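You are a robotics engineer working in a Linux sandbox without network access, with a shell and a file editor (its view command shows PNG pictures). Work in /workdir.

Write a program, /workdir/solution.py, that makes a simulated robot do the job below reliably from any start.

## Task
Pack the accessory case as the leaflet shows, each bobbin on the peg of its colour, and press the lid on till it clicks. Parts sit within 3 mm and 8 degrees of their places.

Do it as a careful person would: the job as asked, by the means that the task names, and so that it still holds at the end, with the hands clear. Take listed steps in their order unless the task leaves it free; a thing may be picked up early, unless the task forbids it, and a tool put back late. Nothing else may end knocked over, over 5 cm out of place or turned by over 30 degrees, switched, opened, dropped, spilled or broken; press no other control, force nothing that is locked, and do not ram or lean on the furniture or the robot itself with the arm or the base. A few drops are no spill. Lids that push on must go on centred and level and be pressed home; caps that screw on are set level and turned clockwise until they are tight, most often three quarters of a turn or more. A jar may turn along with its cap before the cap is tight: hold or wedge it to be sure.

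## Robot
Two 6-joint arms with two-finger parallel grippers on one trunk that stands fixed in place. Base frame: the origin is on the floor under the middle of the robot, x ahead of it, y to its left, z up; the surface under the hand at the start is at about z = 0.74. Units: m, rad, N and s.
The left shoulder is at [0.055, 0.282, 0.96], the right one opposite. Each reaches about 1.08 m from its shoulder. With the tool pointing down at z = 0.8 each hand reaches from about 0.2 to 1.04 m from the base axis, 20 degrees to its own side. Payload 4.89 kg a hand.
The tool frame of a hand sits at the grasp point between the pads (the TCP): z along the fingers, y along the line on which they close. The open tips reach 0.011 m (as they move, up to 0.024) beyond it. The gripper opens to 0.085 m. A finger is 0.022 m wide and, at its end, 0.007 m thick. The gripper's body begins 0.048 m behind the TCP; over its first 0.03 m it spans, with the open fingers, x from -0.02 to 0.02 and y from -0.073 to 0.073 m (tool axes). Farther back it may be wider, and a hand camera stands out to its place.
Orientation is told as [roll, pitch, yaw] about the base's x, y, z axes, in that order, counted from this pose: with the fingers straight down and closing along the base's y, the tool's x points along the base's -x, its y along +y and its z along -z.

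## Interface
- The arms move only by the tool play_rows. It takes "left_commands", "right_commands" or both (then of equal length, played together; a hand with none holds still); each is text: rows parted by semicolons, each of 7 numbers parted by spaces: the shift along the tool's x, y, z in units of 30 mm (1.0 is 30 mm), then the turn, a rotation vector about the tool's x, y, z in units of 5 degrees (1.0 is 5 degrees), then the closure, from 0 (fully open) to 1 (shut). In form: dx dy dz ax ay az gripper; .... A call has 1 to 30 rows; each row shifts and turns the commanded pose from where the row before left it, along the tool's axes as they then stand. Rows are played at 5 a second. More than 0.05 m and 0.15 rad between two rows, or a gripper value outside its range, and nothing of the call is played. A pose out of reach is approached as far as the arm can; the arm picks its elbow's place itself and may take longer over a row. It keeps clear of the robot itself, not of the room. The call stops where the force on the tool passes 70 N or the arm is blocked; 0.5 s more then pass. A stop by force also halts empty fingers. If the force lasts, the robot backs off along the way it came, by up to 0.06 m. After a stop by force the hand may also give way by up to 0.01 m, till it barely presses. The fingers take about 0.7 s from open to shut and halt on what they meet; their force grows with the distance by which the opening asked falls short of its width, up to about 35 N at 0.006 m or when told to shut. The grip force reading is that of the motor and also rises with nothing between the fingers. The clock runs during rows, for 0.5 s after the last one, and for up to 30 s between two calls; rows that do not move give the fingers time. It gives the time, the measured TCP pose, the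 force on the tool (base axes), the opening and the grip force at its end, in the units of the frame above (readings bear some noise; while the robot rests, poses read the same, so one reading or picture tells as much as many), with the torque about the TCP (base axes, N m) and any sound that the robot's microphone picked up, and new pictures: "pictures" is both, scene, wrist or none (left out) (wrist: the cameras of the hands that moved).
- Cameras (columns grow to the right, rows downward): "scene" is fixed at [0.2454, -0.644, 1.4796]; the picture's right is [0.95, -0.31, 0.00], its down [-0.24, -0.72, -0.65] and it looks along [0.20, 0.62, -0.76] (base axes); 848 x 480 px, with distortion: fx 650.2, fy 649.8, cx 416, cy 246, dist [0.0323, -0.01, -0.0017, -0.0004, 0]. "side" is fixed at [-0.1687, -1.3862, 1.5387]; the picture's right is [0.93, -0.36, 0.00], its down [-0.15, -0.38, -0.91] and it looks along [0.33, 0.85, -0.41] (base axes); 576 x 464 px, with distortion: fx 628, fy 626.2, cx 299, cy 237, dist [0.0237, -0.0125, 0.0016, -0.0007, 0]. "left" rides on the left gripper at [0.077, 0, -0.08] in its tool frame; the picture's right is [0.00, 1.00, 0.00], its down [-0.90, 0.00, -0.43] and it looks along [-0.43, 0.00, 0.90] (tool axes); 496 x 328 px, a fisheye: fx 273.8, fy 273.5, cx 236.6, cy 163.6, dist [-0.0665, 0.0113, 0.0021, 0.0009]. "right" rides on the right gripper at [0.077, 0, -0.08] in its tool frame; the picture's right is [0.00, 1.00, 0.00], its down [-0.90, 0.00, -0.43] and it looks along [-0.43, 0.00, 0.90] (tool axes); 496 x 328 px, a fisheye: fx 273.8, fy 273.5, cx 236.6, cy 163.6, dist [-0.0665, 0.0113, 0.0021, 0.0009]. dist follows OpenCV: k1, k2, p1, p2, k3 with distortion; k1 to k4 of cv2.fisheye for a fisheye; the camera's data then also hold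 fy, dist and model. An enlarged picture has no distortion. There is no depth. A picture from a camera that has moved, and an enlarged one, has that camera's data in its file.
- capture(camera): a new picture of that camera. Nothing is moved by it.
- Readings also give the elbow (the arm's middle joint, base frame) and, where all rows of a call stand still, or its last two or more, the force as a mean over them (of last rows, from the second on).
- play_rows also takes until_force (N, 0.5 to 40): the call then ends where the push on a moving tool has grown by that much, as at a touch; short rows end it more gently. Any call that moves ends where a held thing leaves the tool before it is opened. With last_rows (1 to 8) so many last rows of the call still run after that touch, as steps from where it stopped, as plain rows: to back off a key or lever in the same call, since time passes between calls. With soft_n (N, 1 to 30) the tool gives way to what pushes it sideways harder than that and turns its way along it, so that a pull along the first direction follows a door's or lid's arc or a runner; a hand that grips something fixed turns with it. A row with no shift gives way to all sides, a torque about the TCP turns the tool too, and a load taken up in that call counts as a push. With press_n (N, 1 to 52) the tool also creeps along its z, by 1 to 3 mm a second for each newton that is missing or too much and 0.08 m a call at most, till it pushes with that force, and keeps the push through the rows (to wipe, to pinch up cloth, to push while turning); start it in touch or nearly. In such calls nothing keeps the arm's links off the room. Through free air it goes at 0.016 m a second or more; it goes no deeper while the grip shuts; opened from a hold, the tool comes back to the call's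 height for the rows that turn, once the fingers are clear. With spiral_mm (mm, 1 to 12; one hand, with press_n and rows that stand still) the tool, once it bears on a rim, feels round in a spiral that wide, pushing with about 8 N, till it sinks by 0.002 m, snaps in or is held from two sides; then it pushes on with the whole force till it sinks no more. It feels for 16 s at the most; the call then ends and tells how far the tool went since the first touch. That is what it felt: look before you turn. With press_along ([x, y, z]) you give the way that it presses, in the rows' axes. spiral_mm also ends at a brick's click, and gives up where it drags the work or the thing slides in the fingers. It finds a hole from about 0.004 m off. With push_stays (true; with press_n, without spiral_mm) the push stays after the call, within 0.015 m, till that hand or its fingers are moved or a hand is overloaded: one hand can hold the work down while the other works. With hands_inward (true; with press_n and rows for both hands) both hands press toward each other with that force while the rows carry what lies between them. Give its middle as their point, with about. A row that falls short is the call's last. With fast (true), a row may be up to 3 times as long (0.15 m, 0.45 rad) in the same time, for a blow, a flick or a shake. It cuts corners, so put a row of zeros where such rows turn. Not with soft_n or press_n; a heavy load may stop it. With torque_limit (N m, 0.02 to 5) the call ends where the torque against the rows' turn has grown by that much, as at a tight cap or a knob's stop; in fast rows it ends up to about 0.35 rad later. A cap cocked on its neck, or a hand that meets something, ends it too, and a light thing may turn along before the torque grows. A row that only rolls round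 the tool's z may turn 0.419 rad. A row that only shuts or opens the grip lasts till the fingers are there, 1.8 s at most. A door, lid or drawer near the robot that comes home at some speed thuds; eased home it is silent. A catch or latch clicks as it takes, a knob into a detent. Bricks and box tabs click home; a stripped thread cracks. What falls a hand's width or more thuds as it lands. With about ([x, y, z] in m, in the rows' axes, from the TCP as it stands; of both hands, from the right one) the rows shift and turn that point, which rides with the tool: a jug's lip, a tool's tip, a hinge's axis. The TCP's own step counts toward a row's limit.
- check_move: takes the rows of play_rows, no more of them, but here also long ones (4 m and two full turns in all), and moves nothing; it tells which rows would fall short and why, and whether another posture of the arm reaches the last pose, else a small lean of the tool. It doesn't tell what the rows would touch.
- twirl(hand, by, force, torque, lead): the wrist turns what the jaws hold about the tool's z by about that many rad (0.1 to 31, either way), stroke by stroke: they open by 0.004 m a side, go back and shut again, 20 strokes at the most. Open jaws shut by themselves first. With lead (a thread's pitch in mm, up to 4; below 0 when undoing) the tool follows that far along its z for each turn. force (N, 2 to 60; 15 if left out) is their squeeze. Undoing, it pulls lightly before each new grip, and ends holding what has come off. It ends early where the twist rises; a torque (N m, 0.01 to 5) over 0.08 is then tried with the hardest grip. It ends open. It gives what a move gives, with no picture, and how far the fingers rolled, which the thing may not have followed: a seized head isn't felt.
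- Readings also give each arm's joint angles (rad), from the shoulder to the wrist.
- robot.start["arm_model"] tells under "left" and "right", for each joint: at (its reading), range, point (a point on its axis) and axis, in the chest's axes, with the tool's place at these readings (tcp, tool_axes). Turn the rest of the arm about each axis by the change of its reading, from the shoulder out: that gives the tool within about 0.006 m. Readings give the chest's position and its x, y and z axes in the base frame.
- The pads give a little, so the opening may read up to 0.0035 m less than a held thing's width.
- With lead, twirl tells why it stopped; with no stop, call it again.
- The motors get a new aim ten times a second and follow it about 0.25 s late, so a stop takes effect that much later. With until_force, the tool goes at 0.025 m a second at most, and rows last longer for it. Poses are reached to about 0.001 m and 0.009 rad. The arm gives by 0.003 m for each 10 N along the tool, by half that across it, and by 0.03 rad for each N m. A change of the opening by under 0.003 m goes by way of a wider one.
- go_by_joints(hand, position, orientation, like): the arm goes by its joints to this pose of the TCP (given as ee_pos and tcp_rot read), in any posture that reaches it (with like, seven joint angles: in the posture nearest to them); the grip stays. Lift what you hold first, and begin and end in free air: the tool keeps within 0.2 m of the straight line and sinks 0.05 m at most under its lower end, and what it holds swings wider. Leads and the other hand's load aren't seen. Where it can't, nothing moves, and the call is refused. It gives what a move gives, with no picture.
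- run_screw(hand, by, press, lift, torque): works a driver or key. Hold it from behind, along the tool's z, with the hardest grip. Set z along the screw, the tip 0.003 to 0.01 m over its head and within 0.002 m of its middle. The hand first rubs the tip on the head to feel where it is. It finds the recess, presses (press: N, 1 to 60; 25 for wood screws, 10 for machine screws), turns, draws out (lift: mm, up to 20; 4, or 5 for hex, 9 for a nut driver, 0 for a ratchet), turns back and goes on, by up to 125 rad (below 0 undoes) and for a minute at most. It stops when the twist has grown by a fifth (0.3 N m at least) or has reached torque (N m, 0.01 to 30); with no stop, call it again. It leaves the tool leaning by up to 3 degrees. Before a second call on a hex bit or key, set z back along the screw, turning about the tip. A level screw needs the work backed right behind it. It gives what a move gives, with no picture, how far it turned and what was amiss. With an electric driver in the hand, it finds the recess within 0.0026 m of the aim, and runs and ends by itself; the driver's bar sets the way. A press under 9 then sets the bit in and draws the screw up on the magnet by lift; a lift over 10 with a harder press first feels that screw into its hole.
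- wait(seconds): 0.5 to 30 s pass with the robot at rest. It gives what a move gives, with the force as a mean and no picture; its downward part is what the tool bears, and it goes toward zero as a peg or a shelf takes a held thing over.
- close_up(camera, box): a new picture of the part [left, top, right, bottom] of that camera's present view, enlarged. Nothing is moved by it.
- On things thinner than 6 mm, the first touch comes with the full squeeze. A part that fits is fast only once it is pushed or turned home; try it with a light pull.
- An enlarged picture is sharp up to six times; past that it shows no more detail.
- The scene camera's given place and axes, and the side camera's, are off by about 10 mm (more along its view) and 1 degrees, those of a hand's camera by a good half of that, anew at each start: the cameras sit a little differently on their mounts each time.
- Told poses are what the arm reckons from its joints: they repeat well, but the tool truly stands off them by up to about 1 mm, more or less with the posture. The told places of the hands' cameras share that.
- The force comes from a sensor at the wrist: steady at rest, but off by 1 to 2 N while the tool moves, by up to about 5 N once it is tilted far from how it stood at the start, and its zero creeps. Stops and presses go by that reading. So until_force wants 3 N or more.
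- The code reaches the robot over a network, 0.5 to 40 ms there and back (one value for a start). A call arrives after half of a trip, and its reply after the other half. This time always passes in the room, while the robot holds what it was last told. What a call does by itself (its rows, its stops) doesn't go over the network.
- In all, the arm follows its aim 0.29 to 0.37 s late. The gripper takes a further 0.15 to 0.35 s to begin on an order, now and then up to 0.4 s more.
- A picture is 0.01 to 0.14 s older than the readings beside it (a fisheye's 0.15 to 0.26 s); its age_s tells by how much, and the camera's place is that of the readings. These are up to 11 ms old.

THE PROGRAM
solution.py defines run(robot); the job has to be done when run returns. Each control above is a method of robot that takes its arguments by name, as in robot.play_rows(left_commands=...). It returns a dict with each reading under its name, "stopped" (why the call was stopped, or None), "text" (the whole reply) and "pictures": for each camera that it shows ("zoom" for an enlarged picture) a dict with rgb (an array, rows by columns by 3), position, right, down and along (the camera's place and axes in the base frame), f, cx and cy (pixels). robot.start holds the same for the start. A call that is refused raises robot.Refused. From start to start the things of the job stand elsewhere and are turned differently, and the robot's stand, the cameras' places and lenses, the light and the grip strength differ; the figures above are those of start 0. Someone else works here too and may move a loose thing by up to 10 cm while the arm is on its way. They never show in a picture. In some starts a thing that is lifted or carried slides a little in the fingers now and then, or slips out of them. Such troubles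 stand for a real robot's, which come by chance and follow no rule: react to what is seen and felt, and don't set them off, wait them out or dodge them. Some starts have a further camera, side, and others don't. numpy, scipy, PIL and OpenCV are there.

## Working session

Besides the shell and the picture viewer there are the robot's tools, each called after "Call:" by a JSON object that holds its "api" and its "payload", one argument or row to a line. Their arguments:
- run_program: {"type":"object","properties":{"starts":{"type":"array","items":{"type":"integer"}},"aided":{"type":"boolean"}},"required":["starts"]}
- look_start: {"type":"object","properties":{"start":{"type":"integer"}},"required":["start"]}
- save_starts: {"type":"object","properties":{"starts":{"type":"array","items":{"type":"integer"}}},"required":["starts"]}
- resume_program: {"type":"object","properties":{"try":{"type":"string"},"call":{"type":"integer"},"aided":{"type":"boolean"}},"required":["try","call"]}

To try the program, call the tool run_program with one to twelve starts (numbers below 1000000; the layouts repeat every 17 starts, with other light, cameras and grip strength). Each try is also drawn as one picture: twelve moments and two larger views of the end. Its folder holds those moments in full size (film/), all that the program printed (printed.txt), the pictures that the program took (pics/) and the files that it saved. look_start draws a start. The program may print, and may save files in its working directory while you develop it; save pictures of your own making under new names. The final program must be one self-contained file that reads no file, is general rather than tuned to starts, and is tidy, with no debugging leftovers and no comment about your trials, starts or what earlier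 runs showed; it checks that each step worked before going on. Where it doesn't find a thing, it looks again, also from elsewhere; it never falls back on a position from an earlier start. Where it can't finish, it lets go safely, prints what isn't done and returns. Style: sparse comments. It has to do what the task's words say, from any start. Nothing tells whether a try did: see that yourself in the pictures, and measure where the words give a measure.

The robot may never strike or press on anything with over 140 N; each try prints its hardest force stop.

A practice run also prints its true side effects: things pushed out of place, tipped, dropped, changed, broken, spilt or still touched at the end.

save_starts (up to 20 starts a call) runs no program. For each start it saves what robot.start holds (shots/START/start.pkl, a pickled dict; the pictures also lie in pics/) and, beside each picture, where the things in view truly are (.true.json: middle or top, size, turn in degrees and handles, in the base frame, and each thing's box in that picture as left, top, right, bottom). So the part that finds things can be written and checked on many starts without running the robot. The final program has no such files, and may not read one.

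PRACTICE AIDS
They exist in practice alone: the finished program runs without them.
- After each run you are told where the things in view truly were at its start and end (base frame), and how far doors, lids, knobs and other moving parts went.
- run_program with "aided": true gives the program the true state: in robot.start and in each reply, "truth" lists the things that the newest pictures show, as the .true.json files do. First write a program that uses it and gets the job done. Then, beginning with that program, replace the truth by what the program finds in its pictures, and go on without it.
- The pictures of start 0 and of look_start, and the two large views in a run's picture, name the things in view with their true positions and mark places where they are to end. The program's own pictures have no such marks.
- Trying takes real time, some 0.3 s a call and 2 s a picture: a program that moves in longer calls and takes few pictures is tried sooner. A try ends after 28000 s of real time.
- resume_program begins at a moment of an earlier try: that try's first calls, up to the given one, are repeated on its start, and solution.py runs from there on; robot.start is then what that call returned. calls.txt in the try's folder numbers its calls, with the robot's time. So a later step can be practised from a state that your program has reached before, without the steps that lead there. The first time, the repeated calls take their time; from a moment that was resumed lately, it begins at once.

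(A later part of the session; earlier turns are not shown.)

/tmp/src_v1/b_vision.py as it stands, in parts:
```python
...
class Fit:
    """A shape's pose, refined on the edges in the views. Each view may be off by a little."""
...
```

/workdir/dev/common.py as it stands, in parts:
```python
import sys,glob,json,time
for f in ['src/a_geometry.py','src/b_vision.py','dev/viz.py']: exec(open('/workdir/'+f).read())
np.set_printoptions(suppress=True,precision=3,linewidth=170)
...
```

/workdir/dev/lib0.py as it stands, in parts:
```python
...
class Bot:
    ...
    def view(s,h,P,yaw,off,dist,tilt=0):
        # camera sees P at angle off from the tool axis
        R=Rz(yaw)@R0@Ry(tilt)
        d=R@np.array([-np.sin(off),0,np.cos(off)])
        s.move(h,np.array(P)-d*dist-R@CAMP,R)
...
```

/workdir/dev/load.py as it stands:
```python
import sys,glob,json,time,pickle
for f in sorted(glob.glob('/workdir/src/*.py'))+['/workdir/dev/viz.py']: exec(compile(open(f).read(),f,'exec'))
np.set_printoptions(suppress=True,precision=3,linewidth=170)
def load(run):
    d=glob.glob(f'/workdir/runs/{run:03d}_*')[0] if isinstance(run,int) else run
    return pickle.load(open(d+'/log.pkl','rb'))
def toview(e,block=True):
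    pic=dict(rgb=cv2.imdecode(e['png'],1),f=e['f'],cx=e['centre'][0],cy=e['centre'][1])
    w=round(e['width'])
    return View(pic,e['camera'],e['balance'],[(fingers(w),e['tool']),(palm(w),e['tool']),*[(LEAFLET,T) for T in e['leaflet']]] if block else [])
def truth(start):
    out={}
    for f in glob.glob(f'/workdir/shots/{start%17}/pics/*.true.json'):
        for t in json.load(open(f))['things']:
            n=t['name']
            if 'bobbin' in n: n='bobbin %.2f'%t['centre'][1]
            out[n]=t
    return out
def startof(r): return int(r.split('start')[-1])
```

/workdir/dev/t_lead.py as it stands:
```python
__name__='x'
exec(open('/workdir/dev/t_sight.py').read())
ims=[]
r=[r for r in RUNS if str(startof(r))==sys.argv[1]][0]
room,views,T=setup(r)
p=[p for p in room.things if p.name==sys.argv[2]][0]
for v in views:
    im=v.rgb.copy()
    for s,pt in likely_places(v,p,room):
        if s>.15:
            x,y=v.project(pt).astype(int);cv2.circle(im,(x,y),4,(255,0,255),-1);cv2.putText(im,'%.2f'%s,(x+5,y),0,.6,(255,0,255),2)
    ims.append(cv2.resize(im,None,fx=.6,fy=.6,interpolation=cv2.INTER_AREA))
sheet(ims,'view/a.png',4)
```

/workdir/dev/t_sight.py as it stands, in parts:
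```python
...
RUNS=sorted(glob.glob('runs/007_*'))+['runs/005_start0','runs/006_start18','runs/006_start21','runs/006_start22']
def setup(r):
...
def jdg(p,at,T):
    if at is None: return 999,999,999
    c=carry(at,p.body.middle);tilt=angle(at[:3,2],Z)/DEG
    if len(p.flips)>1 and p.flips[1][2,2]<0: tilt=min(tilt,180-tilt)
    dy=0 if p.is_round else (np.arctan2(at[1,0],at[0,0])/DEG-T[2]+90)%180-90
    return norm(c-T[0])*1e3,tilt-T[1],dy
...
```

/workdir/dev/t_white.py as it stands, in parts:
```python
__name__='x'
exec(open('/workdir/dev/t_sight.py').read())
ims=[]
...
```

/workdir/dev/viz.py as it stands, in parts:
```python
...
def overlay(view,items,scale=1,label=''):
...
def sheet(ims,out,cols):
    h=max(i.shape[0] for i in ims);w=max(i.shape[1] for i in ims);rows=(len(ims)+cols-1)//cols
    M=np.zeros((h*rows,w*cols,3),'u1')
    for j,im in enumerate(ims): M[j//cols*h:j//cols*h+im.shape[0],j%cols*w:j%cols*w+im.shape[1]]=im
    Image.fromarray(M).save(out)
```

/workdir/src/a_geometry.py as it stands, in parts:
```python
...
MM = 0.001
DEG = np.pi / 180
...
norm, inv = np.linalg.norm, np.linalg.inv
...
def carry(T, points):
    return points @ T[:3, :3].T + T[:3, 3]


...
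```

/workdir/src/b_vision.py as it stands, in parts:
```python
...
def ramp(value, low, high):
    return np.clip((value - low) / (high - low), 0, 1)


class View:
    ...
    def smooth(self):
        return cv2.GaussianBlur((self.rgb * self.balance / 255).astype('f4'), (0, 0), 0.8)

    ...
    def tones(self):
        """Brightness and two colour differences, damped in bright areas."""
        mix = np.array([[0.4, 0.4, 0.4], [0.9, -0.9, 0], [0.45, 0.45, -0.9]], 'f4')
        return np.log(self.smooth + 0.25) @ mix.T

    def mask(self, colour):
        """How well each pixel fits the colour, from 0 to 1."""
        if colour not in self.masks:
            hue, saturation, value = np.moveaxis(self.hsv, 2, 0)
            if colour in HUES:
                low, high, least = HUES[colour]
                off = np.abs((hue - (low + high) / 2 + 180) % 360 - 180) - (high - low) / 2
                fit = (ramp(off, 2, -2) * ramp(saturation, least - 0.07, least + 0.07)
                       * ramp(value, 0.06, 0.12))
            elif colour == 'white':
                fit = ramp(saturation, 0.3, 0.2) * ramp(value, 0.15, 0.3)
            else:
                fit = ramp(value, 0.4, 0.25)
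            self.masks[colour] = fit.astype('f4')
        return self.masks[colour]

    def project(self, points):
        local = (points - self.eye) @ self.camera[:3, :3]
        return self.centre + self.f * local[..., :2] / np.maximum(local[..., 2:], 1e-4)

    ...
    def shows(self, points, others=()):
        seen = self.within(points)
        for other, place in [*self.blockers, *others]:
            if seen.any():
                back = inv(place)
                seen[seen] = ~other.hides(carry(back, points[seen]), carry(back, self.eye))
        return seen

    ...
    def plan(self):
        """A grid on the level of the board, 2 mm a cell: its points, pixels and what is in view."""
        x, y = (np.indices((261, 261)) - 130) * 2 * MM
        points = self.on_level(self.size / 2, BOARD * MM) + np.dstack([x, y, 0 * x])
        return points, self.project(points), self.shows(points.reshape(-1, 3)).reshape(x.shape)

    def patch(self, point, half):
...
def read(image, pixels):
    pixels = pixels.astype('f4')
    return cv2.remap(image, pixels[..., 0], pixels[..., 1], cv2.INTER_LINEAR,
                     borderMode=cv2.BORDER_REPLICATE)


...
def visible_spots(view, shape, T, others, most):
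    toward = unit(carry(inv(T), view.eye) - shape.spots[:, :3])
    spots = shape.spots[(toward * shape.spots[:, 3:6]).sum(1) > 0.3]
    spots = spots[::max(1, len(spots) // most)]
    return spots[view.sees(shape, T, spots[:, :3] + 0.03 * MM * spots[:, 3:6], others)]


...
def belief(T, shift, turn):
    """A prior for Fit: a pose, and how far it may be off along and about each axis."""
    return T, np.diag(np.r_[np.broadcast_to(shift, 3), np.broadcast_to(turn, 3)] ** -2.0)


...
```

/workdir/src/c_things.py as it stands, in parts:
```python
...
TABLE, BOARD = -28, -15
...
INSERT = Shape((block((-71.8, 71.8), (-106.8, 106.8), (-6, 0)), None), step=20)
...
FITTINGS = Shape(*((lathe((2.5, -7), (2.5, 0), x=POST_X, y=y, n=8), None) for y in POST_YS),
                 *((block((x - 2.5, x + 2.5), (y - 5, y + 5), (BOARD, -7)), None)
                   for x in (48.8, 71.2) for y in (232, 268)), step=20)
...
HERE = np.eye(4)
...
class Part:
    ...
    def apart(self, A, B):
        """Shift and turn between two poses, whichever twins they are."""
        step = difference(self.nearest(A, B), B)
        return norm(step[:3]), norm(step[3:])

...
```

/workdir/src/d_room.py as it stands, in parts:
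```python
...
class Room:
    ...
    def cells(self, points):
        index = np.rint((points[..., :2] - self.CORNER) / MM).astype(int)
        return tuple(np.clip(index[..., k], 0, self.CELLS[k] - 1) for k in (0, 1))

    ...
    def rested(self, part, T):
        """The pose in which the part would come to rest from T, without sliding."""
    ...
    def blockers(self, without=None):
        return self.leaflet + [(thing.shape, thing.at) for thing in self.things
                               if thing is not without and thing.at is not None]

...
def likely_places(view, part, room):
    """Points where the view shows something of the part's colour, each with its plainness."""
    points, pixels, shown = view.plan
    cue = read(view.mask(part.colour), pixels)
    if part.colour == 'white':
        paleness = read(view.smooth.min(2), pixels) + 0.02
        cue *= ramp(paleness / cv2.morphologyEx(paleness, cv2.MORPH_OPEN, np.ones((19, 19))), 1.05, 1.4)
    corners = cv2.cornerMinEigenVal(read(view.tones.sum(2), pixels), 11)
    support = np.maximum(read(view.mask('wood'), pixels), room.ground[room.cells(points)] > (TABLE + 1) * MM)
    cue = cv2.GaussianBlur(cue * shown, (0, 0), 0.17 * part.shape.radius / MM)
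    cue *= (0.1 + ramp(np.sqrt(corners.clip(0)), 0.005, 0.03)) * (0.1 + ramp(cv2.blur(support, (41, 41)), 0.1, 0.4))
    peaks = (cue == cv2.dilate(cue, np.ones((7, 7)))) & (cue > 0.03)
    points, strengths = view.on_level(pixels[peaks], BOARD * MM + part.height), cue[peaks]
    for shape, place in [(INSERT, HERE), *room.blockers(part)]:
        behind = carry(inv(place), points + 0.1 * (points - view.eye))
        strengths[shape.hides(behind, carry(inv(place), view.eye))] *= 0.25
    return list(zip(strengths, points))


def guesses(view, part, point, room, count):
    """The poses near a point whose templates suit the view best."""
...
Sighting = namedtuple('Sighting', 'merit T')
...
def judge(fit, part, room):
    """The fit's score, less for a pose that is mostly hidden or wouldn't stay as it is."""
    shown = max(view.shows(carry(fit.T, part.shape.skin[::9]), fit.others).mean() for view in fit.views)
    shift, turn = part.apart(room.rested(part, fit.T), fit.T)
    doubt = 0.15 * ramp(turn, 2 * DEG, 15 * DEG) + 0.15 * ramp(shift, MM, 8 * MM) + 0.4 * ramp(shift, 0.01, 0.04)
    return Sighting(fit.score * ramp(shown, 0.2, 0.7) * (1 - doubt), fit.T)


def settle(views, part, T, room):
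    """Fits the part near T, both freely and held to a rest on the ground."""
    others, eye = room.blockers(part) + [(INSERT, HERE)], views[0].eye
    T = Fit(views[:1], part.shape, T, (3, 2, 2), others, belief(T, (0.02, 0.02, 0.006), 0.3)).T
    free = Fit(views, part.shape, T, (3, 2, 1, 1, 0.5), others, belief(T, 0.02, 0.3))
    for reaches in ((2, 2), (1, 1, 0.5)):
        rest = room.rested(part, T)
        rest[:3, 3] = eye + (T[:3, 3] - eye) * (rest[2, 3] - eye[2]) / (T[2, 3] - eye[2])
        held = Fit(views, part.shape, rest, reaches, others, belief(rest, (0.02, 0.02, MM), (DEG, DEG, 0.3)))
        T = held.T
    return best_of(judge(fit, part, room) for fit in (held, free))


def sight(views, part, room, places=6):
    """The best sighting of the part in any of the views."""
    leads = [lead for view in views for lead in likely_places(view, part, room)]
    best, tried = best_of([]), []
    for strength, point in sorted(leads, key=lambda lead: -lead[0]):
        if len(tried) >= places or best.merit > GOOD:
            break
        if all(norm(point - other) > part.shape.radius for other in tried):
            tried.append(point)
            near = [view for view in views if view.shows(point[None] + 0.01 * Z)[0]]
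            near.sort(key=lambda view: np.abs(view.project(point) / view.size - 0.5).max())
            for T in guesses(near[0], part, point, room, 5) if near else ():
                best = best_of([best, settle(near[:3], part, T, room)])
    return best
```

View /workdir/view/a.png

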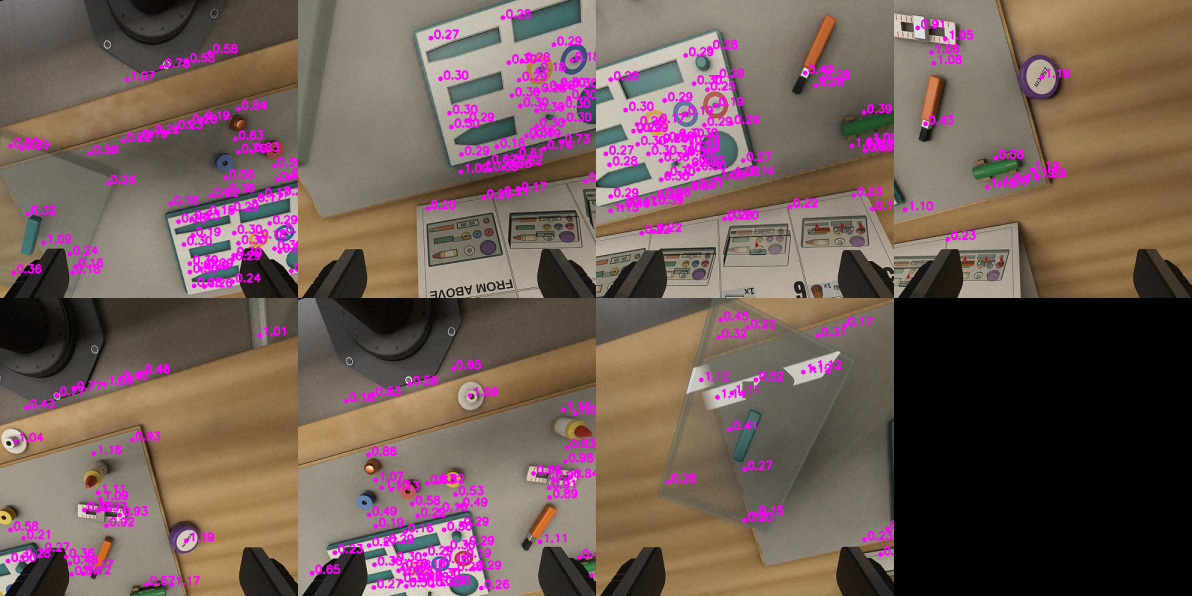

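```bash
cd /workdir && python - <<'E'
p='src/d_room.py';s=open(p).read()
s=s.replace("""        paleness = read(view.smooth.min(2), pixels) + 0.02
        cue *= ramp(paleness / cv2.morphologyEx(paleness, cv2.MORPH_OPEN, np.ones((19, 19))), 1.05, 1.4)
""","""        paleness = (read(view.smooth.min(2), pixels) * 200 + 5).clip(0, 255).astype('u1')
        cue *= ramp(paleness / cv2.medianBlur(paleness, 41), 1.05, 1.35)
""")
s=s.replace("""    for shape, place in [(INSERT, HERE), *room.blockers(part)]:
        behind""","""    bodies = [(thing.body, thing.at) for thing in room.things if thing is not part and thing.at is not None]
    for shape, place in [(INSERT, HERE), *bodies]:
        behind""")
open(p,'w').write(s)
E
OMP_NUM_THREADS=1 python dev/t_lead.py 28 'spool stopper'; time OMP_NUM_THREADS=1 python dev/t_sight.py
```

```text
runs/007_start17 9.4s 0.93 0.68 0.74 0.68 0.75 0.72 0.72 0.87 0.70 0.72 0.79
   copper thimble merit 0.72 d 3.4 tilt 173 (true 0) yaw 0
   spool stopper merit 0.79 d 10.1 tilt 180 (true 0) yaw 0
runs/007_start19 15.2s 0.95 0.71 0.70 0.64 0.79 0.59 0.73 0.85 0.83 0.46 0.38
   cleaning brush merit 0.71 d 1.1 tilt 19 (true 0) yaw -0
   buttonhole slide merit 0.46 d 276.4 tilt 105 (true 0) yaw 89
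   spool stopper merit 0.38 d 428.3 tilt 60 (true 0) yaw 0
runs/007_start20 10.1s 0.94 0.88 0.75 0.69 0.76 0.82 0.91 0.88 0.81 0.41 0.70
   buttonhole slide merit 0.41 d 194.3 tilt 90 (true 0) yaw 89
runs/007_start23 12.5s 0.96 0.76 0.80 0.67 0.80 0.79 0.77 0.87 0.85 0.49 0.61
   buttonhole slide merit 0.49 d 512.0 tilt 102 (true 20) yaw -27
runs/007_start24 11.1s 0.96 0.87 0.81 0.67 0.84 0.73 0.81 0.85 0.88 0.55 0.75
   buttonhole slide merit 0.55 d 110.7 tilt 104 (true 0) yaw -12
runs/007_start25 9.7s 0.96 0.84 0.77 0.63 0.78 0.86 0.75 0.87 0.87 0.81 0.71
   copper thimble merit 0.86 d 4.1 tilt 150 (true 0) yaw 0
runs/007_start26 13.0s 0.93 0.82 0.62 0.58 0.77 0.83 0.72 0.83 0.81 0.51 0.62
   buttonhole slide merit 0.51 d 275.1 tilt 172 (true 0) yaw 87
runs/007_start27 12.1s 0.98 0.82 0.80 0.68 0.84 0.80 0.82 0.86 0.89 0.48 0.45
   copper thimble merit 0.80 d 3.2 tilt 180 (true 0) yaw 0
   buttonhole slide merit 0.48 d 257.0 tilt 90 (true 0) yaw -53
   spool stopper merit 0.45 d 0.7 tilt -1 (true 50) yaw 0
runs/007_start28 12.2s 0.99 0.83 0.44 0.68 0.77 0.84 0.81 0.88 0.87 0.49 0.81
   oil dropper merit 0.44 d 143.8 tilt 160 (true 0) yaw 0
   buttonhole slide merit 0.49 d 294.7 tilt 180 (true 0) yaw -68
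runs/007_start29 10.2s 0.97 0.64 0.73 0.62 0.68 0.89 0.88 0.85 0.82 0.80 0.75
   spool stopper merit 0.75 d 8.4 tilt 176 (true 0) yaw 0
runs/007_start32 14.2s 0.98 0.69 0.72 0.64 0.80 0.86 0.76 0.85 0.86 0.39 0.37
   buttonhole slide merit 0.39 d 219.4 tilt 90 (true 0) yaw -62
   spool stopper merit 0.37 d 395.5 tilt 7 (true 49) yaw 0
runs/007_start33 15.0s 0.98 0.80 0.79 0.63 0.69 0.63 0.77 0.85 0.85 0.52 0.41
   buttonhole slide merit 0.52 d 255.4 tilt 72 (true 17) yaw -47
   spool stopper merit 0.41 d 397.0 tilt 62 (true 0) yaw 0
runs/006_start18 13.3s 0.96 0.80 0.74 0.66 0.71 0.81 0.77 0.86 0.85 0.43 0.67
   buttonhole slide merit 0.43 d 431.0 tilt 60 (true 0) yaw 71
runs/006_start21 15.0s 0.98 0.74 0.70 0.64 0.71 0.82 0.75 0.85 0.85 0.43 0.38
   buttonhole slide merit 0.43 d 298.6 tilt 60 (true 16) yaw 5
   spool stopper merit 0.38 d 258.7 tilt 59 (true 0) yaw 0
runs/006_start22 11.3s 0.99 0.82 0.72 0.67 0.79 0.88 0.77 0.86 0.88 0.51 0.72
   buttonhole slide merit 0.51 d 321.6 tilt 63 (true 0) yaw -46
real	1m38.890s
user	3m9.725s
sys	0m0.510s
```

```bash
cd /workdir && sed -i 's/^p=\[p for p in room.things if p.name==sys.argv\[2\]\]\[0\]/for q in sorted(room.things,key=lambda q:-q.body.radius):\n    if q.colour!="white": q.at=sight(views,q,room).T\n&/; s/if s>.15/if s>.25/' dev/t_lead.py && OMP_NUM_THREADS=1 python dev/t_lead.py 19 'buttonhole slide'
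```

```text
(no output)
```

View /workdir/view/a.png

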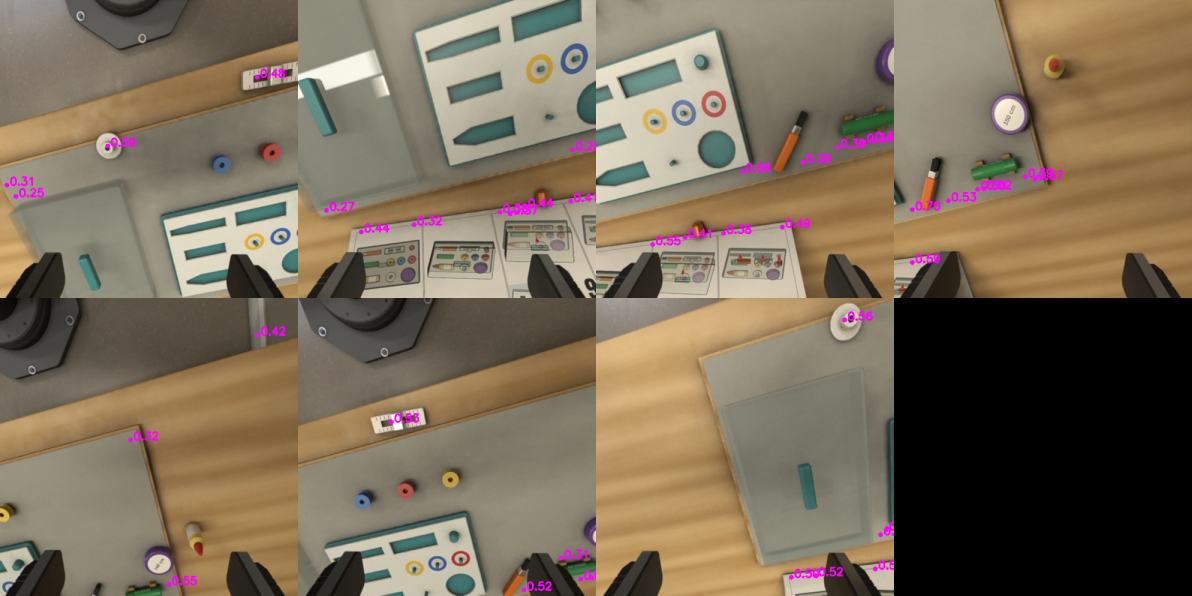

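```bash
cd /workdir && python - <<'E'
p='src/d_room.py';s=open(p).read()
a=s.index("    cue = read(view.mask(part.colour), pixels)");b=s.index("    cue = cv2.GaussianBlur(cue * shown")
s=s[:a]+"""    cue = read(view.mask(part.colour), pixels)
    board = cv2.dilate(room.ground[room.cells(points)], np.ones((3, 3))) > (TABLE + 1) * MM
    if part.colour == 'white' and (board & shown).any():
        paleness = read(view.smooth.min(2), pixels) * 200 + 5
        usual = np.where(board & shown, paleness, np.median(paleness[board & shown]))
        cue[board] *= ramp(paleness / cv2.medianBlur(usual.clip(0, 255).astype('u1'), 41), 1.05, 1.3)[board]
    corners = cv2.cornerMinEigenVal(read(view.tones.sum(2), pixels), 11)
    support = np.maximum(read(view.mask('wood'), pixels), board)
"""+s[b:]
s=s.replace("def sight(views, part, room, places=6)","def sight(views, part, room, places=10)")
open(p,'w').write(s)
p='src/b_vision.py';s=open(p).read()
s=s.replace("""        return points, self.project(points), self.shows(points.reshape(-1, 3)).reshape(x.shape)
""","""        beyond = (points + 0.1 * (points - self.eye)).reshape(-1, 3)
        return points, self.project(points), self.shows(beyond).reshape(x.shape)
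""")
open(p,'w').write(s)
E
OMP_NUM_THREADS=1 python dev/t_lead.py 19 'buttonhole slide';  time OMP_NUM_THREADS=1 python dev/t_sight.py
```

```text
runs/007_start17 11.9s 0.93 0.68 0.74 0.68 0.75 0.72 0.72 0.87 0.70 0.72 0.75
   copper thimble merit 0.72 d 3.4 tilt 173 (true 0) yaw 0
   spool stopper merit 0.75 d 10.8 tilt 178 (true 0) yaw 0
runs/007_start19 14.2s 0.95 0.71 0.70 0.64 0.79 0.59 0.73 0.85 0.83 0.83 0.67
   cleaning brush merit 0.71 d 1.1 tilt 19 (true 0) yaw -0
runs/007_start20 14.6s 0.94 0.88 0.75 0.69 0.76 0.82 0.91 0.88 0.81 0.82 0.70
runs/007_start23 11.5s 0.96 0.76 0.80 0.67 0.80 0.79 0.77 0.87 0.85 0.71 0.61
   buttonhole slide merit 0.71 d 26.9 tilt 70 (true 20) yaw 45
runs/007_start24 12.4s 0.96 0.87 0.81 0.67 0.84 0.73 0.81 0.85 0.88 0.72 0.75
runs/007_start25 15.4s 0.96 0.84 0.77 0.63 0.78 0.86 0.75 0.87 0.87 0.80 0.32
   copper thimble merit 0.86 d 4.1 tilt 150 (true 0) yaw 0
   spool stopper merit 0.32 d 533.4 tilt 125 (true 0) yaw 0
runs/007_start26 17.2s 0.93 0.82 0.62 0.58 0.77 0.83 0.72 0.83 0.81 0.72 0.62
runs/007_start27 16.2s 0.98 0.82 0.80 0.68 0.84 0.80 0.82 0.86 0.89 0.61 0.49
   copper thimble merit 0.80 d 3.2 tilt 180 (true 0) yaw 0
   buttonhole slide merit 0.61 d 314.6 tilt 90 (true 0) yaw 38
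   spool stopper merit 0.49 d 0.7 tilt -3 (true 50) yaw 0
runs/007_start28 14.4s 0.99 0.83 0.44 0.68 0.77 0.84 0.81 0.88 0.87 0.64 0.74
   oil dropper merit 0.44 d 143.8 tilt 160 (true 0) yaw 0
   buttonhole slide merit 0.64 d 347.6 tilt 90 (true 0) yaw 22
runs/007_start29 10.4s 0.97 0.64 0.73 0.62 0.68 0.89 0.88 0.85 0.82 0.80 0.73
   spool stopper merit 0.73 d 1.3 tilt 180 (true 0) yaw 0
runs/007_start32 17.7s 0.98 0.69 0.72 0.64 0.80 0.86 0.76 0.85 0.86 0.54 0.38
   buttonhole slide merit 0.54 d 135.1 tilt 91 (true 0) yaw 29
   spool stopper merit 0.38 d 446.0 tilt 23 (true 49) yaw 0
runs/007_start33 14.6s 0.98 0.80 0.79 0.63 0.69 0.63 0.77 0.85 0.85 0.79 0.74
runs/006_start18 16.2s 0.96 0.80 0.74 0.66 0.71 0.81 0.77 0.86 0.85 0.51 0.68
   buttonhole slide merit 0.51 d 260.6 tilt 99 (true 0) yaw 74
runs/006_start21 18.8s 0.98 0.74 0.70 0.64 0.71 0.82 0.75 0.85 0.85 0.65 0.39
   spool stopper merit 0.39 d 295.0 tilt 73 (true 0) yaw 0
runs/006_start22 13.1s 0.99 0.82 0.72 0.67 0.79 0.88 0.77 0.86 0.88 0.53 0.72
   buttonhole slide merit 0.53 d 407.0 tilt 99 (true 0) yaw 20
real	1m57.771s
user	3m43.894s
sys	0m0.478s
```

```bash
cd /workdir && cat > dev/t_lead.py <<'E'
__name__='x'
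exec(open('/workdir/dev/t_sight.py').read())
ims=[]
for arg in sys.argv[1:]:
    st,name=arg.split(':')
    r=[r for r in RUNS if str(startof(r))==st][0]
    room,views,T=setup(r)
    p=[p for p in room.things if name in p.name][0]
    for q in sorted(room.things,key=lambda q:-q.body.radius):
        if q.colour!="white" and q is not p: q.at=sight(views,q,room).T
    leads=sorted([(*l,v) for v in views for l in likely_places(v,p,room)],key=lambda l:-l[0]);tried=[];c=T[p.name][0]
    for s,pt,v in leads:
        if all(norm(pt-o[1])>p.shape.radius for o in tried): tried.append((s,pt,v))
    print(arg,'true',c*1e3,[(i,round(float(s),2),round(norm((pt-c)[:2])*1e3)) for i,(s,pt,v) in enumerate(tried) if norm((pt-c)[:2])<.045])
    for s,pt,v in tried[:10]:
        im=np.pad(v.rgb,((200,200),(200,200),(0,0)));x,y=(v.project(pt)+200).astype(int)
        im=im[y-60:y+60,x-60:x+60].copy();cv2.circle(im,(60,60),3,(255,0,255),-1);cv2.putText(im,'%.2f'%s,(2,12),0,.45,(255,0,255),1);ims.append(im)
sheet(ims,'view/a.png',10)
E
OMP_NUM_THREADS=1 python dev/t_lead.py 23:slide 27:slide 28:slide 32:slide 18:slide 22:slide 25:stopper 21:stopper 28:dropper
```

```text
23:slide true [-207.   96.  -10.] [(1, 0.76, 35), (63, 0.06, 34)]
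27:slide true [-168.  174.   -7.] [(10, 0.44, 15), (12, 0.33, 22)]
28:slide true [-97. 226.  -7.] [(12, 0.47, 11), (17, 0.33, 27), (38, 0.18, 37)]
32:slide true [-119.  181.   -7.] [(16, 0.39, 21), (17, 0.33, 25)]
18:slide true [-174.  202.   -7.] [(11, 0.47, 12)]
22:slide true [-116.  279.   -7.] [(12, 0.38, 24), (13, 0.35, 20)]
25:stopper true [-174.  -68.   -7.] [(13, 0.99, 6)]
21:stopper true [-52. 246.  -7.] [(14, 0.77, 8)]
28:dropper true [-157.  244.   21.] [(0, 0.32, 13)]
```

View /workdir/view/a.png

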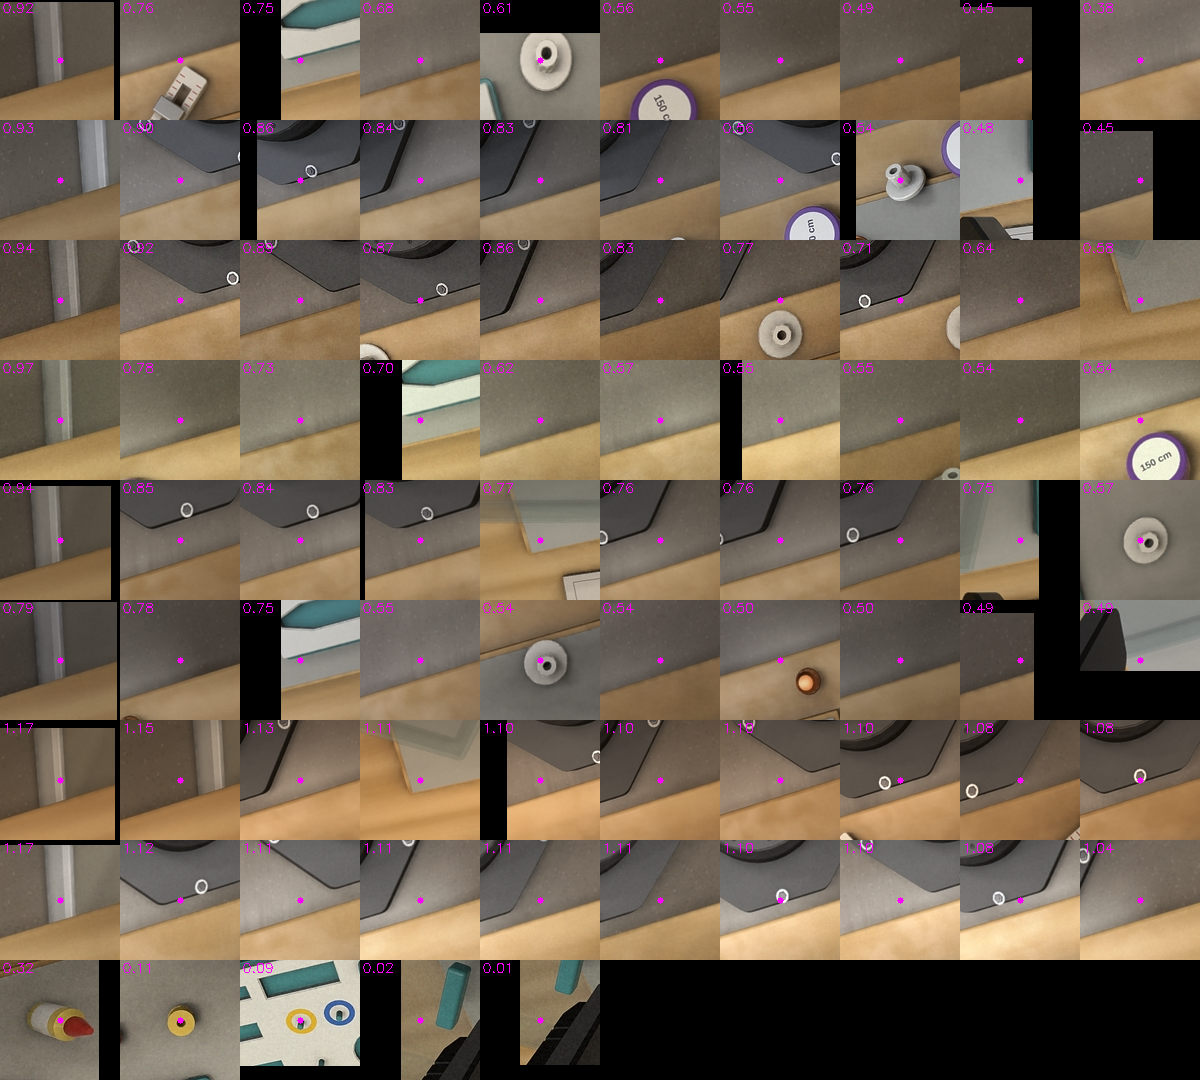

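```bash
cd /workdir && python - <<'E'
p='src/d_room.py';s=open(p).read()
a=s.index("    support = np.maximum(");b=s.index("    peaks = (cue ==")
s=s[:a]+"""    table = cv2.erode((((read(view.mask('wood'), pixels) > 0.9) | board) & shown).astype('u1'), np.ones((5, 5)))
    for outline in sorted(cv2.findContours(table, cv2.RETR_EXTERNAL, cv2.CHAIN_APPROX_SIMPLE)[0],
                          key=cv2.contourArea)[-1:]:
        cv2.fillConvexPoly(table, cv2.convexHull(outline), 1)
    cue = cv2.GaussianBlur(cue * shown * np.maximum(table, 0.1).astype('f4'), (0, 0), 0.17 * part.shape.radius / MM)
    cue *= 0.1 + ramp(np.sqrt(corners.clip(0)), 0.01, 0.04)
"""+s[b:]
open(p,'w').write(s)
E
OMP_NUM_THREADS=1 python dev/t_lead.py 23:slide 27:slide 28:slide 32:slide 18:slide 22:slide 25:stopper 21:stopper 32:stopper;  time OMP_NUM_THREADS=1 python dev/t_sight.py
```

```text
23:slide true [-207.   96.  -10.] [(0, 0.62, 7)]
27:slide true [-168.  174.   -7.] [(2, 0.4, 15), (3, 0.3, 22)]
28:slide true [-97. 226.  -7.] [(3, 0.39, 7), (20, 0.15, 37)]
32:slide true [-119.  181.   -7.] [(3, 0.35, 21), (4, 0.3, 25)]
18:slide true [-174.  202.   -7.] [(4, 0.43, 12)]
22:slide true [-116.  279.   -7.] [(2, 0.33, 20), (4, 0.32, 20)]
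25:stopper true [-174.  -68.   -7.] [(3, 0.9, 6)]
21:stopper true [-52. 246.  -7.] [(4, 0.68, 6)]
32:stopper true [-203.   12.  -11.] [(0, 0.82, 3)]
runs/007_start17 8.5s 0.93 0.69 0.74 0.68 0.75 0.72 0.72 0.87 0.70 0.72 0.75
   copper thimble merit 0.72 d 3.4 tilt 173 (true 0) yaw 0
   spool stopper merit 0.75 d 10.8 tilt 178 (true 0) yaw 0
runs/007_start19 16.2s 0.95 0.71 0.70 0.64 0.79 0.59 0.73 0.85 0.83 0.83 0.67
   cleaning brush merit 0.71 d 1.1 tilt 19 (true 0) yaw -0
runs/007_start20 8.2s 0.94 0.88 0.75 0.68 0.76 0.82 0.91 0.88 0.81 0.82 0.70
runs/007_start23 13.1s 0.96 0.76 0.80 0.67 0.80 0.79 0.77 0.87 0.85 0.72 0.61
runs/007_start24 9.3s 0.97 0.87 0.81 0.67 0.84 0.74 0.81 0.85 0.88 0.72 0.75
runs/007_start25 9.4s 0.96 0.84 0.77 0.62 0.78 0.86 0.76 0.87 0.87 0.80 0.71
   copper thimble merit 0.86 d 4.1 tilt 150 (true 0) yaw 0
runs/007_start26 14.1s 0.93 0.82 0.62 0.58 0.77 0.83 0.72 0.83 0.81 0.72 0.62
runs/007_start27 13.9s 0.98 0.82 0.80 0.68 0.84 0.80 0.82 0.86 0.89 0.76 0.49
   copper thimble merit 0.80 d 3.2 tilt 180 (true 0) yaw 0
   spool stopper merit 0.49 d 0.7 tilt -3 (true 50) yaw 0
runs/007_start28 11.5s 0.99 0.83 0.44 0.68 0.77 0.84 0.81 0.88 0.87 0.73 0.73
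   oil dropper merit 0.44 d 143.8 tilt 160 (true 0) yaw 0
runs/007_start29 9.6s 0.97 0.67 0.73 0.62 0.68 0.89 0.88 0.85 0.82 0.80 0.78
   spool stopper merit 0.78 d 8.4 tilt 178 (true 0) yaw 0
runs/007_start32 15.7s 0.98 0.69 0.72 0.63 0.80 0.86 0.76 0.85 0.86 0.74 0.39
   spool stopper merit 0.39 d 250.9 tilt 38 (true 49) yaw 0
runs/007_start33 12.1s 0.98 0.80 0.79 0.62 0.69 0.63 0.77 0.85 0.85 0.80 0.74
runs/006_start18 16.1s 0.96 0.80 0.74 0.66 0.71 0.81 0.77 0.86 0.85 0.72 0.68
runs/006_start21 21.1s 0.98 0.74 0.70 0.64 0.71 0.82 0.75 0.85 0.85 0.65 0.51
   spool stopper merit 0.51 d 1.3 tilt 0 (true 0) yaw 0
runs/006_start22 9.6s 0.99 0.80 0.72 0.67 0.79 0.88 0.77 0.86 0.88 0.72 0.72
real	1m40.221s
user	3m13.468s
sys	0m0.512s
```

View /workdir/view/a.png

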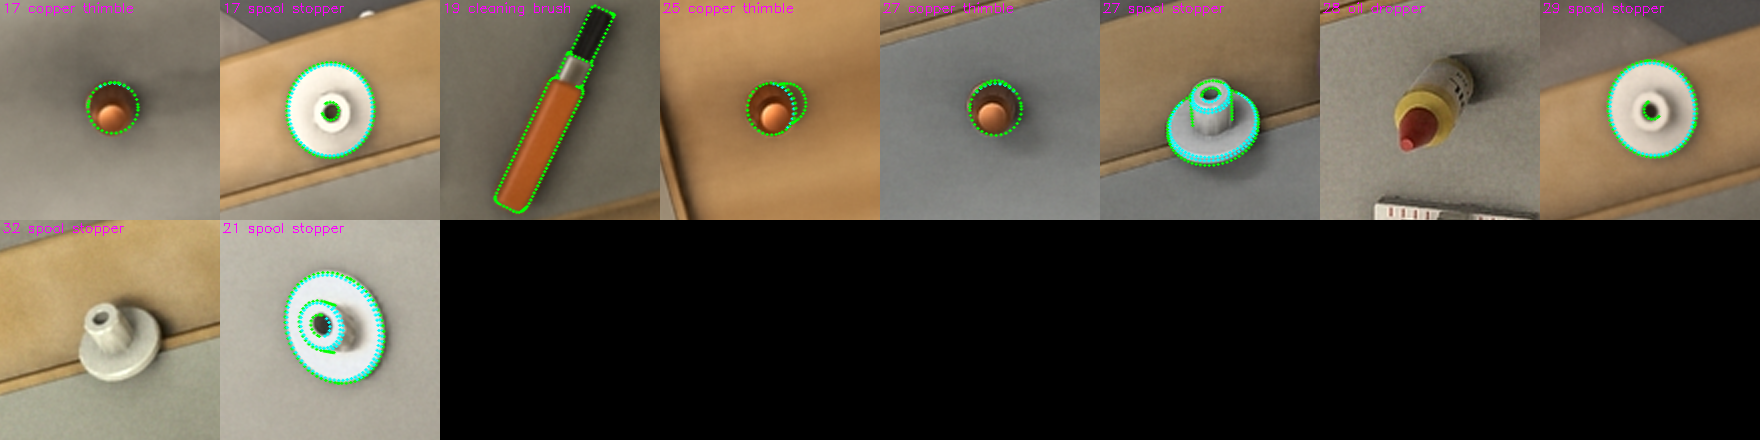

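```bash
cd /workdir && cat > dev/t_one.py <<'E'
__name__='x'
exec(open('/workdir/dev/t_sight.py').read())
ims=[]
for arg in sys.argv[1:]:
    st,name=arg.split(':')
    r=[r for r in RUNS if str(startof(r))==st][0]
    room,views,T=setup(r)
    p=[p for p in room.things if name in p.name][0];c=T[p.name][0]
    pt=min([l for v in views for l in likely_places(v,p,room) if l[0]>.1],key=lambda l:norm(l[1]-c))[1]
    near=[v for v in views if v.shows(pt[None]+.01*Z)[0]];near.sort(key=lambda v:np.abs(v.project(pt)/v.size-.5).max())
    v=near[0]
    for G in guesses(v,p,pt,room,5):
        b=settle(near[:3],p,G,room);f=Fit(near[:3],p.shape,b.T,(1,.5),prior=belief(b.T,1e-4,1e-3))
        sp=visible_spots(v,p.shape,b.T,[],200)
        cols={col:round(float(read(v.mask(col),v.project(carry(b.T,sp[sp[:,6]==i,:3]))[None]).mean()),2) for i,col in enumerate(p.shape.colours) if col and (sp[:,6]==i).any()}
        print(arg,len(near),'guess',np.round(jdg(p,G,T[p.name])),'merit %.2f score %.2f'%(b.merit,f.score),np.round(jdg(p,b.T,T[p.name])),np.round(np.array(p.apart(room.rested(p,b.T),b.T))/[MM,DEG],1),cols)
        for P in(G,b.T):
            im=np.pad(overlay(v,[(p.shape,P)],2),((200,200),(200,200),(0,0)));x,y=(v.project(c)*2+200).astype(int)
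            ims.append(im[y-70:y+70,x-70:x+70].copy())
sheet(ims,'view/a.png',10)
E
OMP_NUM_THREADS=1 python dev/t_one.py 28:dropper 32:stopper 27:stopper 21:stopper 26:tube
```

```text
28:dropper 2 guess [ 4. 11.  0.] merit 0.34 score 0.41 [ 4. 13.  0.] [ 2.8 13.4] {'yellow': 0.62, 'red': 0.85}
28:dropper 2 guess [ 2. 10.  0.] merit 0.79 score 0.80 [0. 0. 0.] [0.3 0. ] {'yellow': 0.87, 'white': 0.85, 'red': 0.82}
28:dropper 2 guess [  3. 166.   0.] merit 0.04 score 0.06 [ 19. 119.   0.] [ 7.6 22.1] {'yellow': 0.23, 'white': 0.15, 'red': 0.24}
28:dropper 2 guess [  8. 149.   0.] merit 0.00 score 0.00 [ 24. 113.   0.] [ 5.2 21.8] {'yellow': 0.05, 'white': 0.17, 'red': 0.0}
28:dropper 2 guess [ 14. 129.   0.] merit 0.01 score 0.01 [29. 90.  0.] [0.2 0. ] {'yellow': 0.19, 'white': 0.41, 'red': 0.02}
32:stopper 2 guess [14. 83.  0.] merit 0.25 score 0.25 [11. 41.  0.] [0.3 4.5] {'white': 1.0, 'black': 0.0}
32:stopper 2 guess [  2. -18.   0.] merit 0.36 score 0.36 [ 1. -2.  0.] [0.2 3.2] {'white': 1.0, 'black': 0.05}
32:stopper 2 guess [ 6. 74.  0.] merit 0.00 score 0.00 [  5. 117.   0.] [1.6 7.1] {'white': 0.82, 'black': 0.0}
32:stopper 2 guess [  9. 119.   0.] merit 0.02 score 0.02 [  7. 111.   0.] [0.2 4.9] {'white': 0.87, 'black': 0.0}
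32:stopper 2 guess [10. 85.  0.] merit 0.00 score 0.00 [ 8. 86.  0.] [ 2.3 22.1] {'white': 0.92, 'black': 0.0}
27:stopper 2 guess [  5. -13.   0.] merit 0.49 score 0.49 [ 1. -3.  0.] [0.9 0.8] {'white': 1.0, 'black': 0.52}
27:stopper 2 guess [ 9. 95.  0.] merit 0.26 score 0.29 [ 8. 47.  0.] [0.8 9.9] {'white': 1.0, 'black': 0.0}
27:stopper 2 guess [  7. 127.   0.] merit 0.01 score 0.01 [  7. 116.   0.] [ 5.1 11.3] {'white': 0.96, 'black': 0.0}
27:stopper 2 guess [ 4. 82.  0.] merit 0.00 score 0.00 [  5. 115.   0.] [1.5 0.3] {'white': 0.84, 'black': 0.0}
27:stopper 2 guess [ 10. -25.   0.] merit 0.09 score 0.13 [ 16. -23.   0.] [11.8 21. ] {'white': 1.0, 'black': 0.38}
21:stopper 4 guess [  4. 172.   0.] merit 0.16 score 0.20 [ 12. 180.   0.] [12.7  0.6] {'white': 0.99, 'black': 0.25}
21:stopper 4 guess [  3. 132.   0.] merit 0.07 score 0.09 [  5. 141.   0.] [ 5.9 16.5] {'white': 1.0, 'black': 0.0}
21:stopper 4 guess [3. 8. 0.] merit 0.51 score 0.51 [1. 0. 0.] [0.1 0. ] {'white': 0.98, 'black': 0.65}
21:stopper 4 guess [  4. 140.   0.] merit 0.00 score 0.00 [  2. 125.   0.] [0.1 0.6] {'white': 1.0, 'black': 0.0}
21:stopper 4 guess [  5. 138.   0.] merit 0.08 score 0.12 [  7. 144.   0.] [ 8.6 19.9] {'white': 0.99, 'black': 0.2}
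26:tube 2 guess [  6. -14.   0.] merit 0.58 score 0.59 [ 1. -0.  0.] [0.2 0. ] {'green': 0.92}
26:tube 2 guess [ 30. -63.   0.] merit 0.30 score 0.58 [ 22. -67.   0.] [22.7 21.3] {'green': 0.7}
26:tube 2 guess [ 24. -78.   0.] merit 0.42 score 0.51 [ 22. -72.   0.] [ 3.1 22. ] {'green': 0.9}
26:tube 2 guess [ 19. -72.   0.] merit 0.36 score 0.48 [ 11. -69.   0.] [ 5.2 19.8] {'green': 1.0}
26:tube 2 guess [ 15. -25.   0.] merit 0.42 score 0.60 [ 12. -23.   0.] [10.1 22. ] {'green': 0.86}
```

View /workdir/view/a.png

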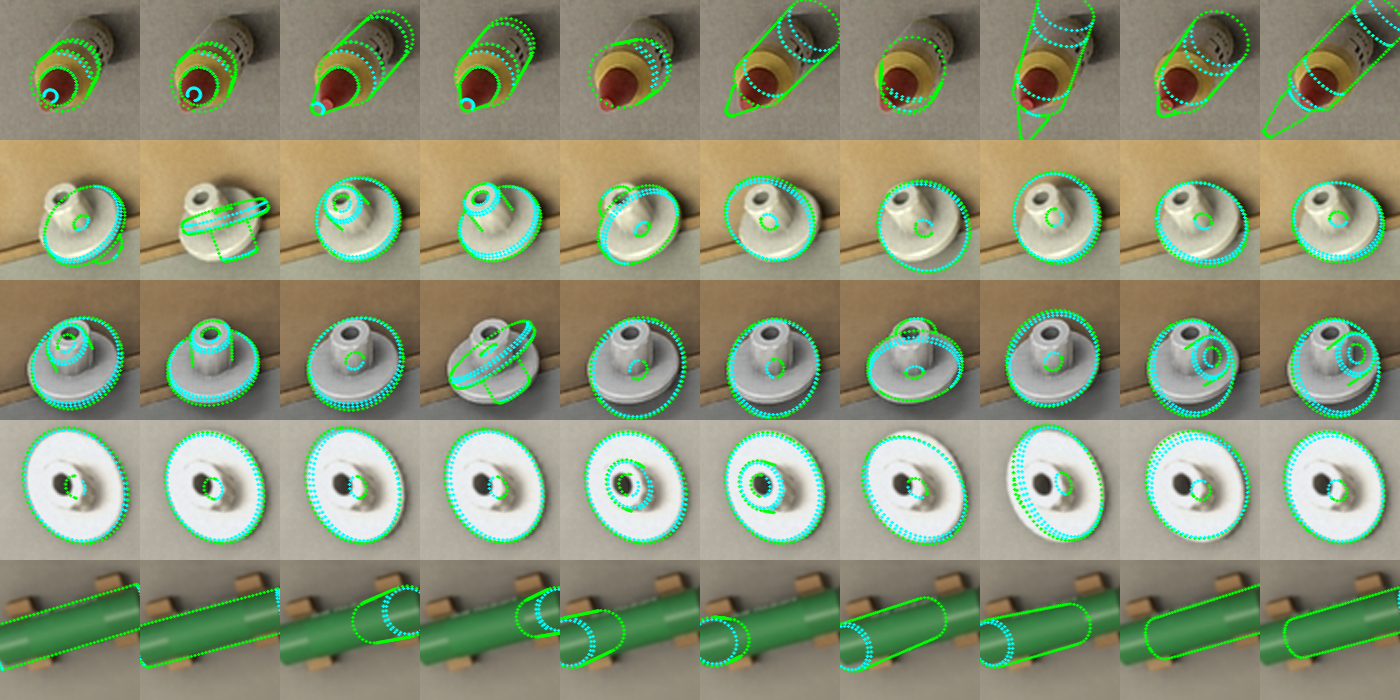

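```bash
cd /workdir && python - <<'E'
p='src/d_room.py';s=open(p).read()
s=s.replace("others, eye = room.blockers(part) + [(INSERT, HERE)], views[0].eye","others, eye = room.blockers(part) + [(INSERT, HERE), (FITTINGS, HERE)], views[0].eye")
s=s.replace("""    return Sighting(fit.score * ramp(shown""","""    doubt += 0.15 * (max((fit.T @ F)[2, 2] for F in part.flips) < -0.5)
    return Sighting(fit.score * ramp(shown""")
s=s.replace("that is mostly hidden or wouldn't stay as it is","that is mostly hidden, wouldn't stay so or is upside down")
s=s.replace("guesses(near[0], part, point, room, 5)","guesses(near[0], part, point, room, 7)")
open(p,'w').write(s)
p='src/b_vision.py';s=open(p).read()
s=s.replace("fit = ramp(value, 0.4, 0.25)","fit = ramp(value / np.percentile(value, 70), 0.8, 0.55)")
open(p,'w').write(s)
E
time OMP_NUM_THREADS=1 python dev/t_sight.py; grep -h -o 'tube[^}]*' all_truth.txt | head -3; head -30 runs/004_start2/calls.txt | cut -c1-200
```

```text
runs/007_start17 12.6s 0.94 0.74 0.74 0.67 0.75 0.69 0.72 0.87 0.70 0.72 0.78
runs/007_start19 22.5s 0.95 0.71 0.70 0.64 0.79 0.59 0.73 0.85 0.83 0.83 0.69
runs/007_start20 10.9s 0.94 0.88 0.75 0.68 0.76 0.82 0.91 0.88 0.81 0.82 0.72
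runs/007_start23 19.0s 0.96 0.77 0.81 0.68 0.80 0.79 0.77 0.87 0.85 0.72 0.65
runs/007_start24 12.8s 0.97 0.89 0.81 0.68 0.84 0.74 0.81 0.85 0.88 0.72 0.76
runs/007_start25 13.3s 0.96 0.84 0.77 0.63 0.78 0.81 0.76 0.87 0.87 0.80 0.74
runs/007_start26 19.2s 0.93 0.81 0.62 0.59 0.77 0.83 0.72 0.83 0.81 0.72 0.67
runs/007_start27 20.0s 0.98 0.84 0.80 0.68 0.84 0.74 0.82 0.86 0.89 0.76 0.58
runs/007_start28 15.3s 0.99 0.84 0.37 0.68 0.78 0.84 0.81 0.88 0.87 0.73 0.74
   oil dropper merit 0.37 d 3.1 tilt 10 (true 0) yaw 0
runs/007_start29 20.3s 0.97 0.65 0.74 0.63 0.68 0.89 0.88 0.85 0.82 0.80 0.70
runs/007_start32 21.6s 0.98 0.71 0.72 0.63 0.80 0.87 0.77 0.85 0.86 0.74 0.52
   spool stopper merit 0.52 d 0.5 tilt -1 (true 49) yaw 0
runs/007_start33 17.3s 0.98 0.82 0.79 0.62 0.69 0.63 0.77 0.85 0.85 0.80 0.76
runs/006_start18 22.1s 0.96 0.80 0.74 0.67 0.71 0.81 0.77 0.86 0.85 0.72 0.70
runs/006_start21 28.5s 0.98 0.77 0.70 0.64 0.71 0.82 0.75 0.85 0.85 0.65 0.64
runs/006_start22 12.3s 0.99 0.80 0.72 0.67 0.79 0.88 0.77 0.86 0.88 0.72 0.73
tube        {'centre': [0.53, 0.255, 0.765], 'size': [0.016, 0.016, 0.058], 'yaw': 150.0, 'tilt': 90, 'foot_top_z': [0.757, 0.773]
tube        {'centre': [0.63, 0.305, 0.765], 'size': [0.016, 0.016, 0.058], 'yaw': 160.0, 'tilt': 90, 'foot_top_z': [0.757, 0.773]
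tube        {'centre': [0.68, 0.305, 0.765], 'size': [0.016, 0.016, 0.058], 'yaw': 166.0, 'tilt': 90, 'foot_top_z': [0.757, 0.773]
1 3.1 s play_rows
2 5.7 s play_rows
3 5.7 s close_up
4 6.7 s wait
5 6.7 s close_up
6 7.7 s wait
7 7.7 s close_up
8 8.8 s wait
9 8.8 s close_up
10 9.6 s play_rows
11 9.6 s close_up
12 10.6 s wait
13 10.6 s close_up
14 11.6 s wait
15 11.6 s close_up
16 12.6 s wait
17 12.6 s close_up
18 14.1 s play_rows
19 15.5 s play_rows
20 15.5 s close_up
21 16.9 s play_rows
22 18.4 s play_rows
23 18.4 s close_up
24 19.8 s play_rows
25 21.3 s play_rows
26 21.3 s close_up
27 22.7 s play_rows
28 24.1 s play_rows
29 24.1 s close_up
30 25.6 s play_rows
real	2m19.757s
user	4m32.259s
sys	0m0.650s
```

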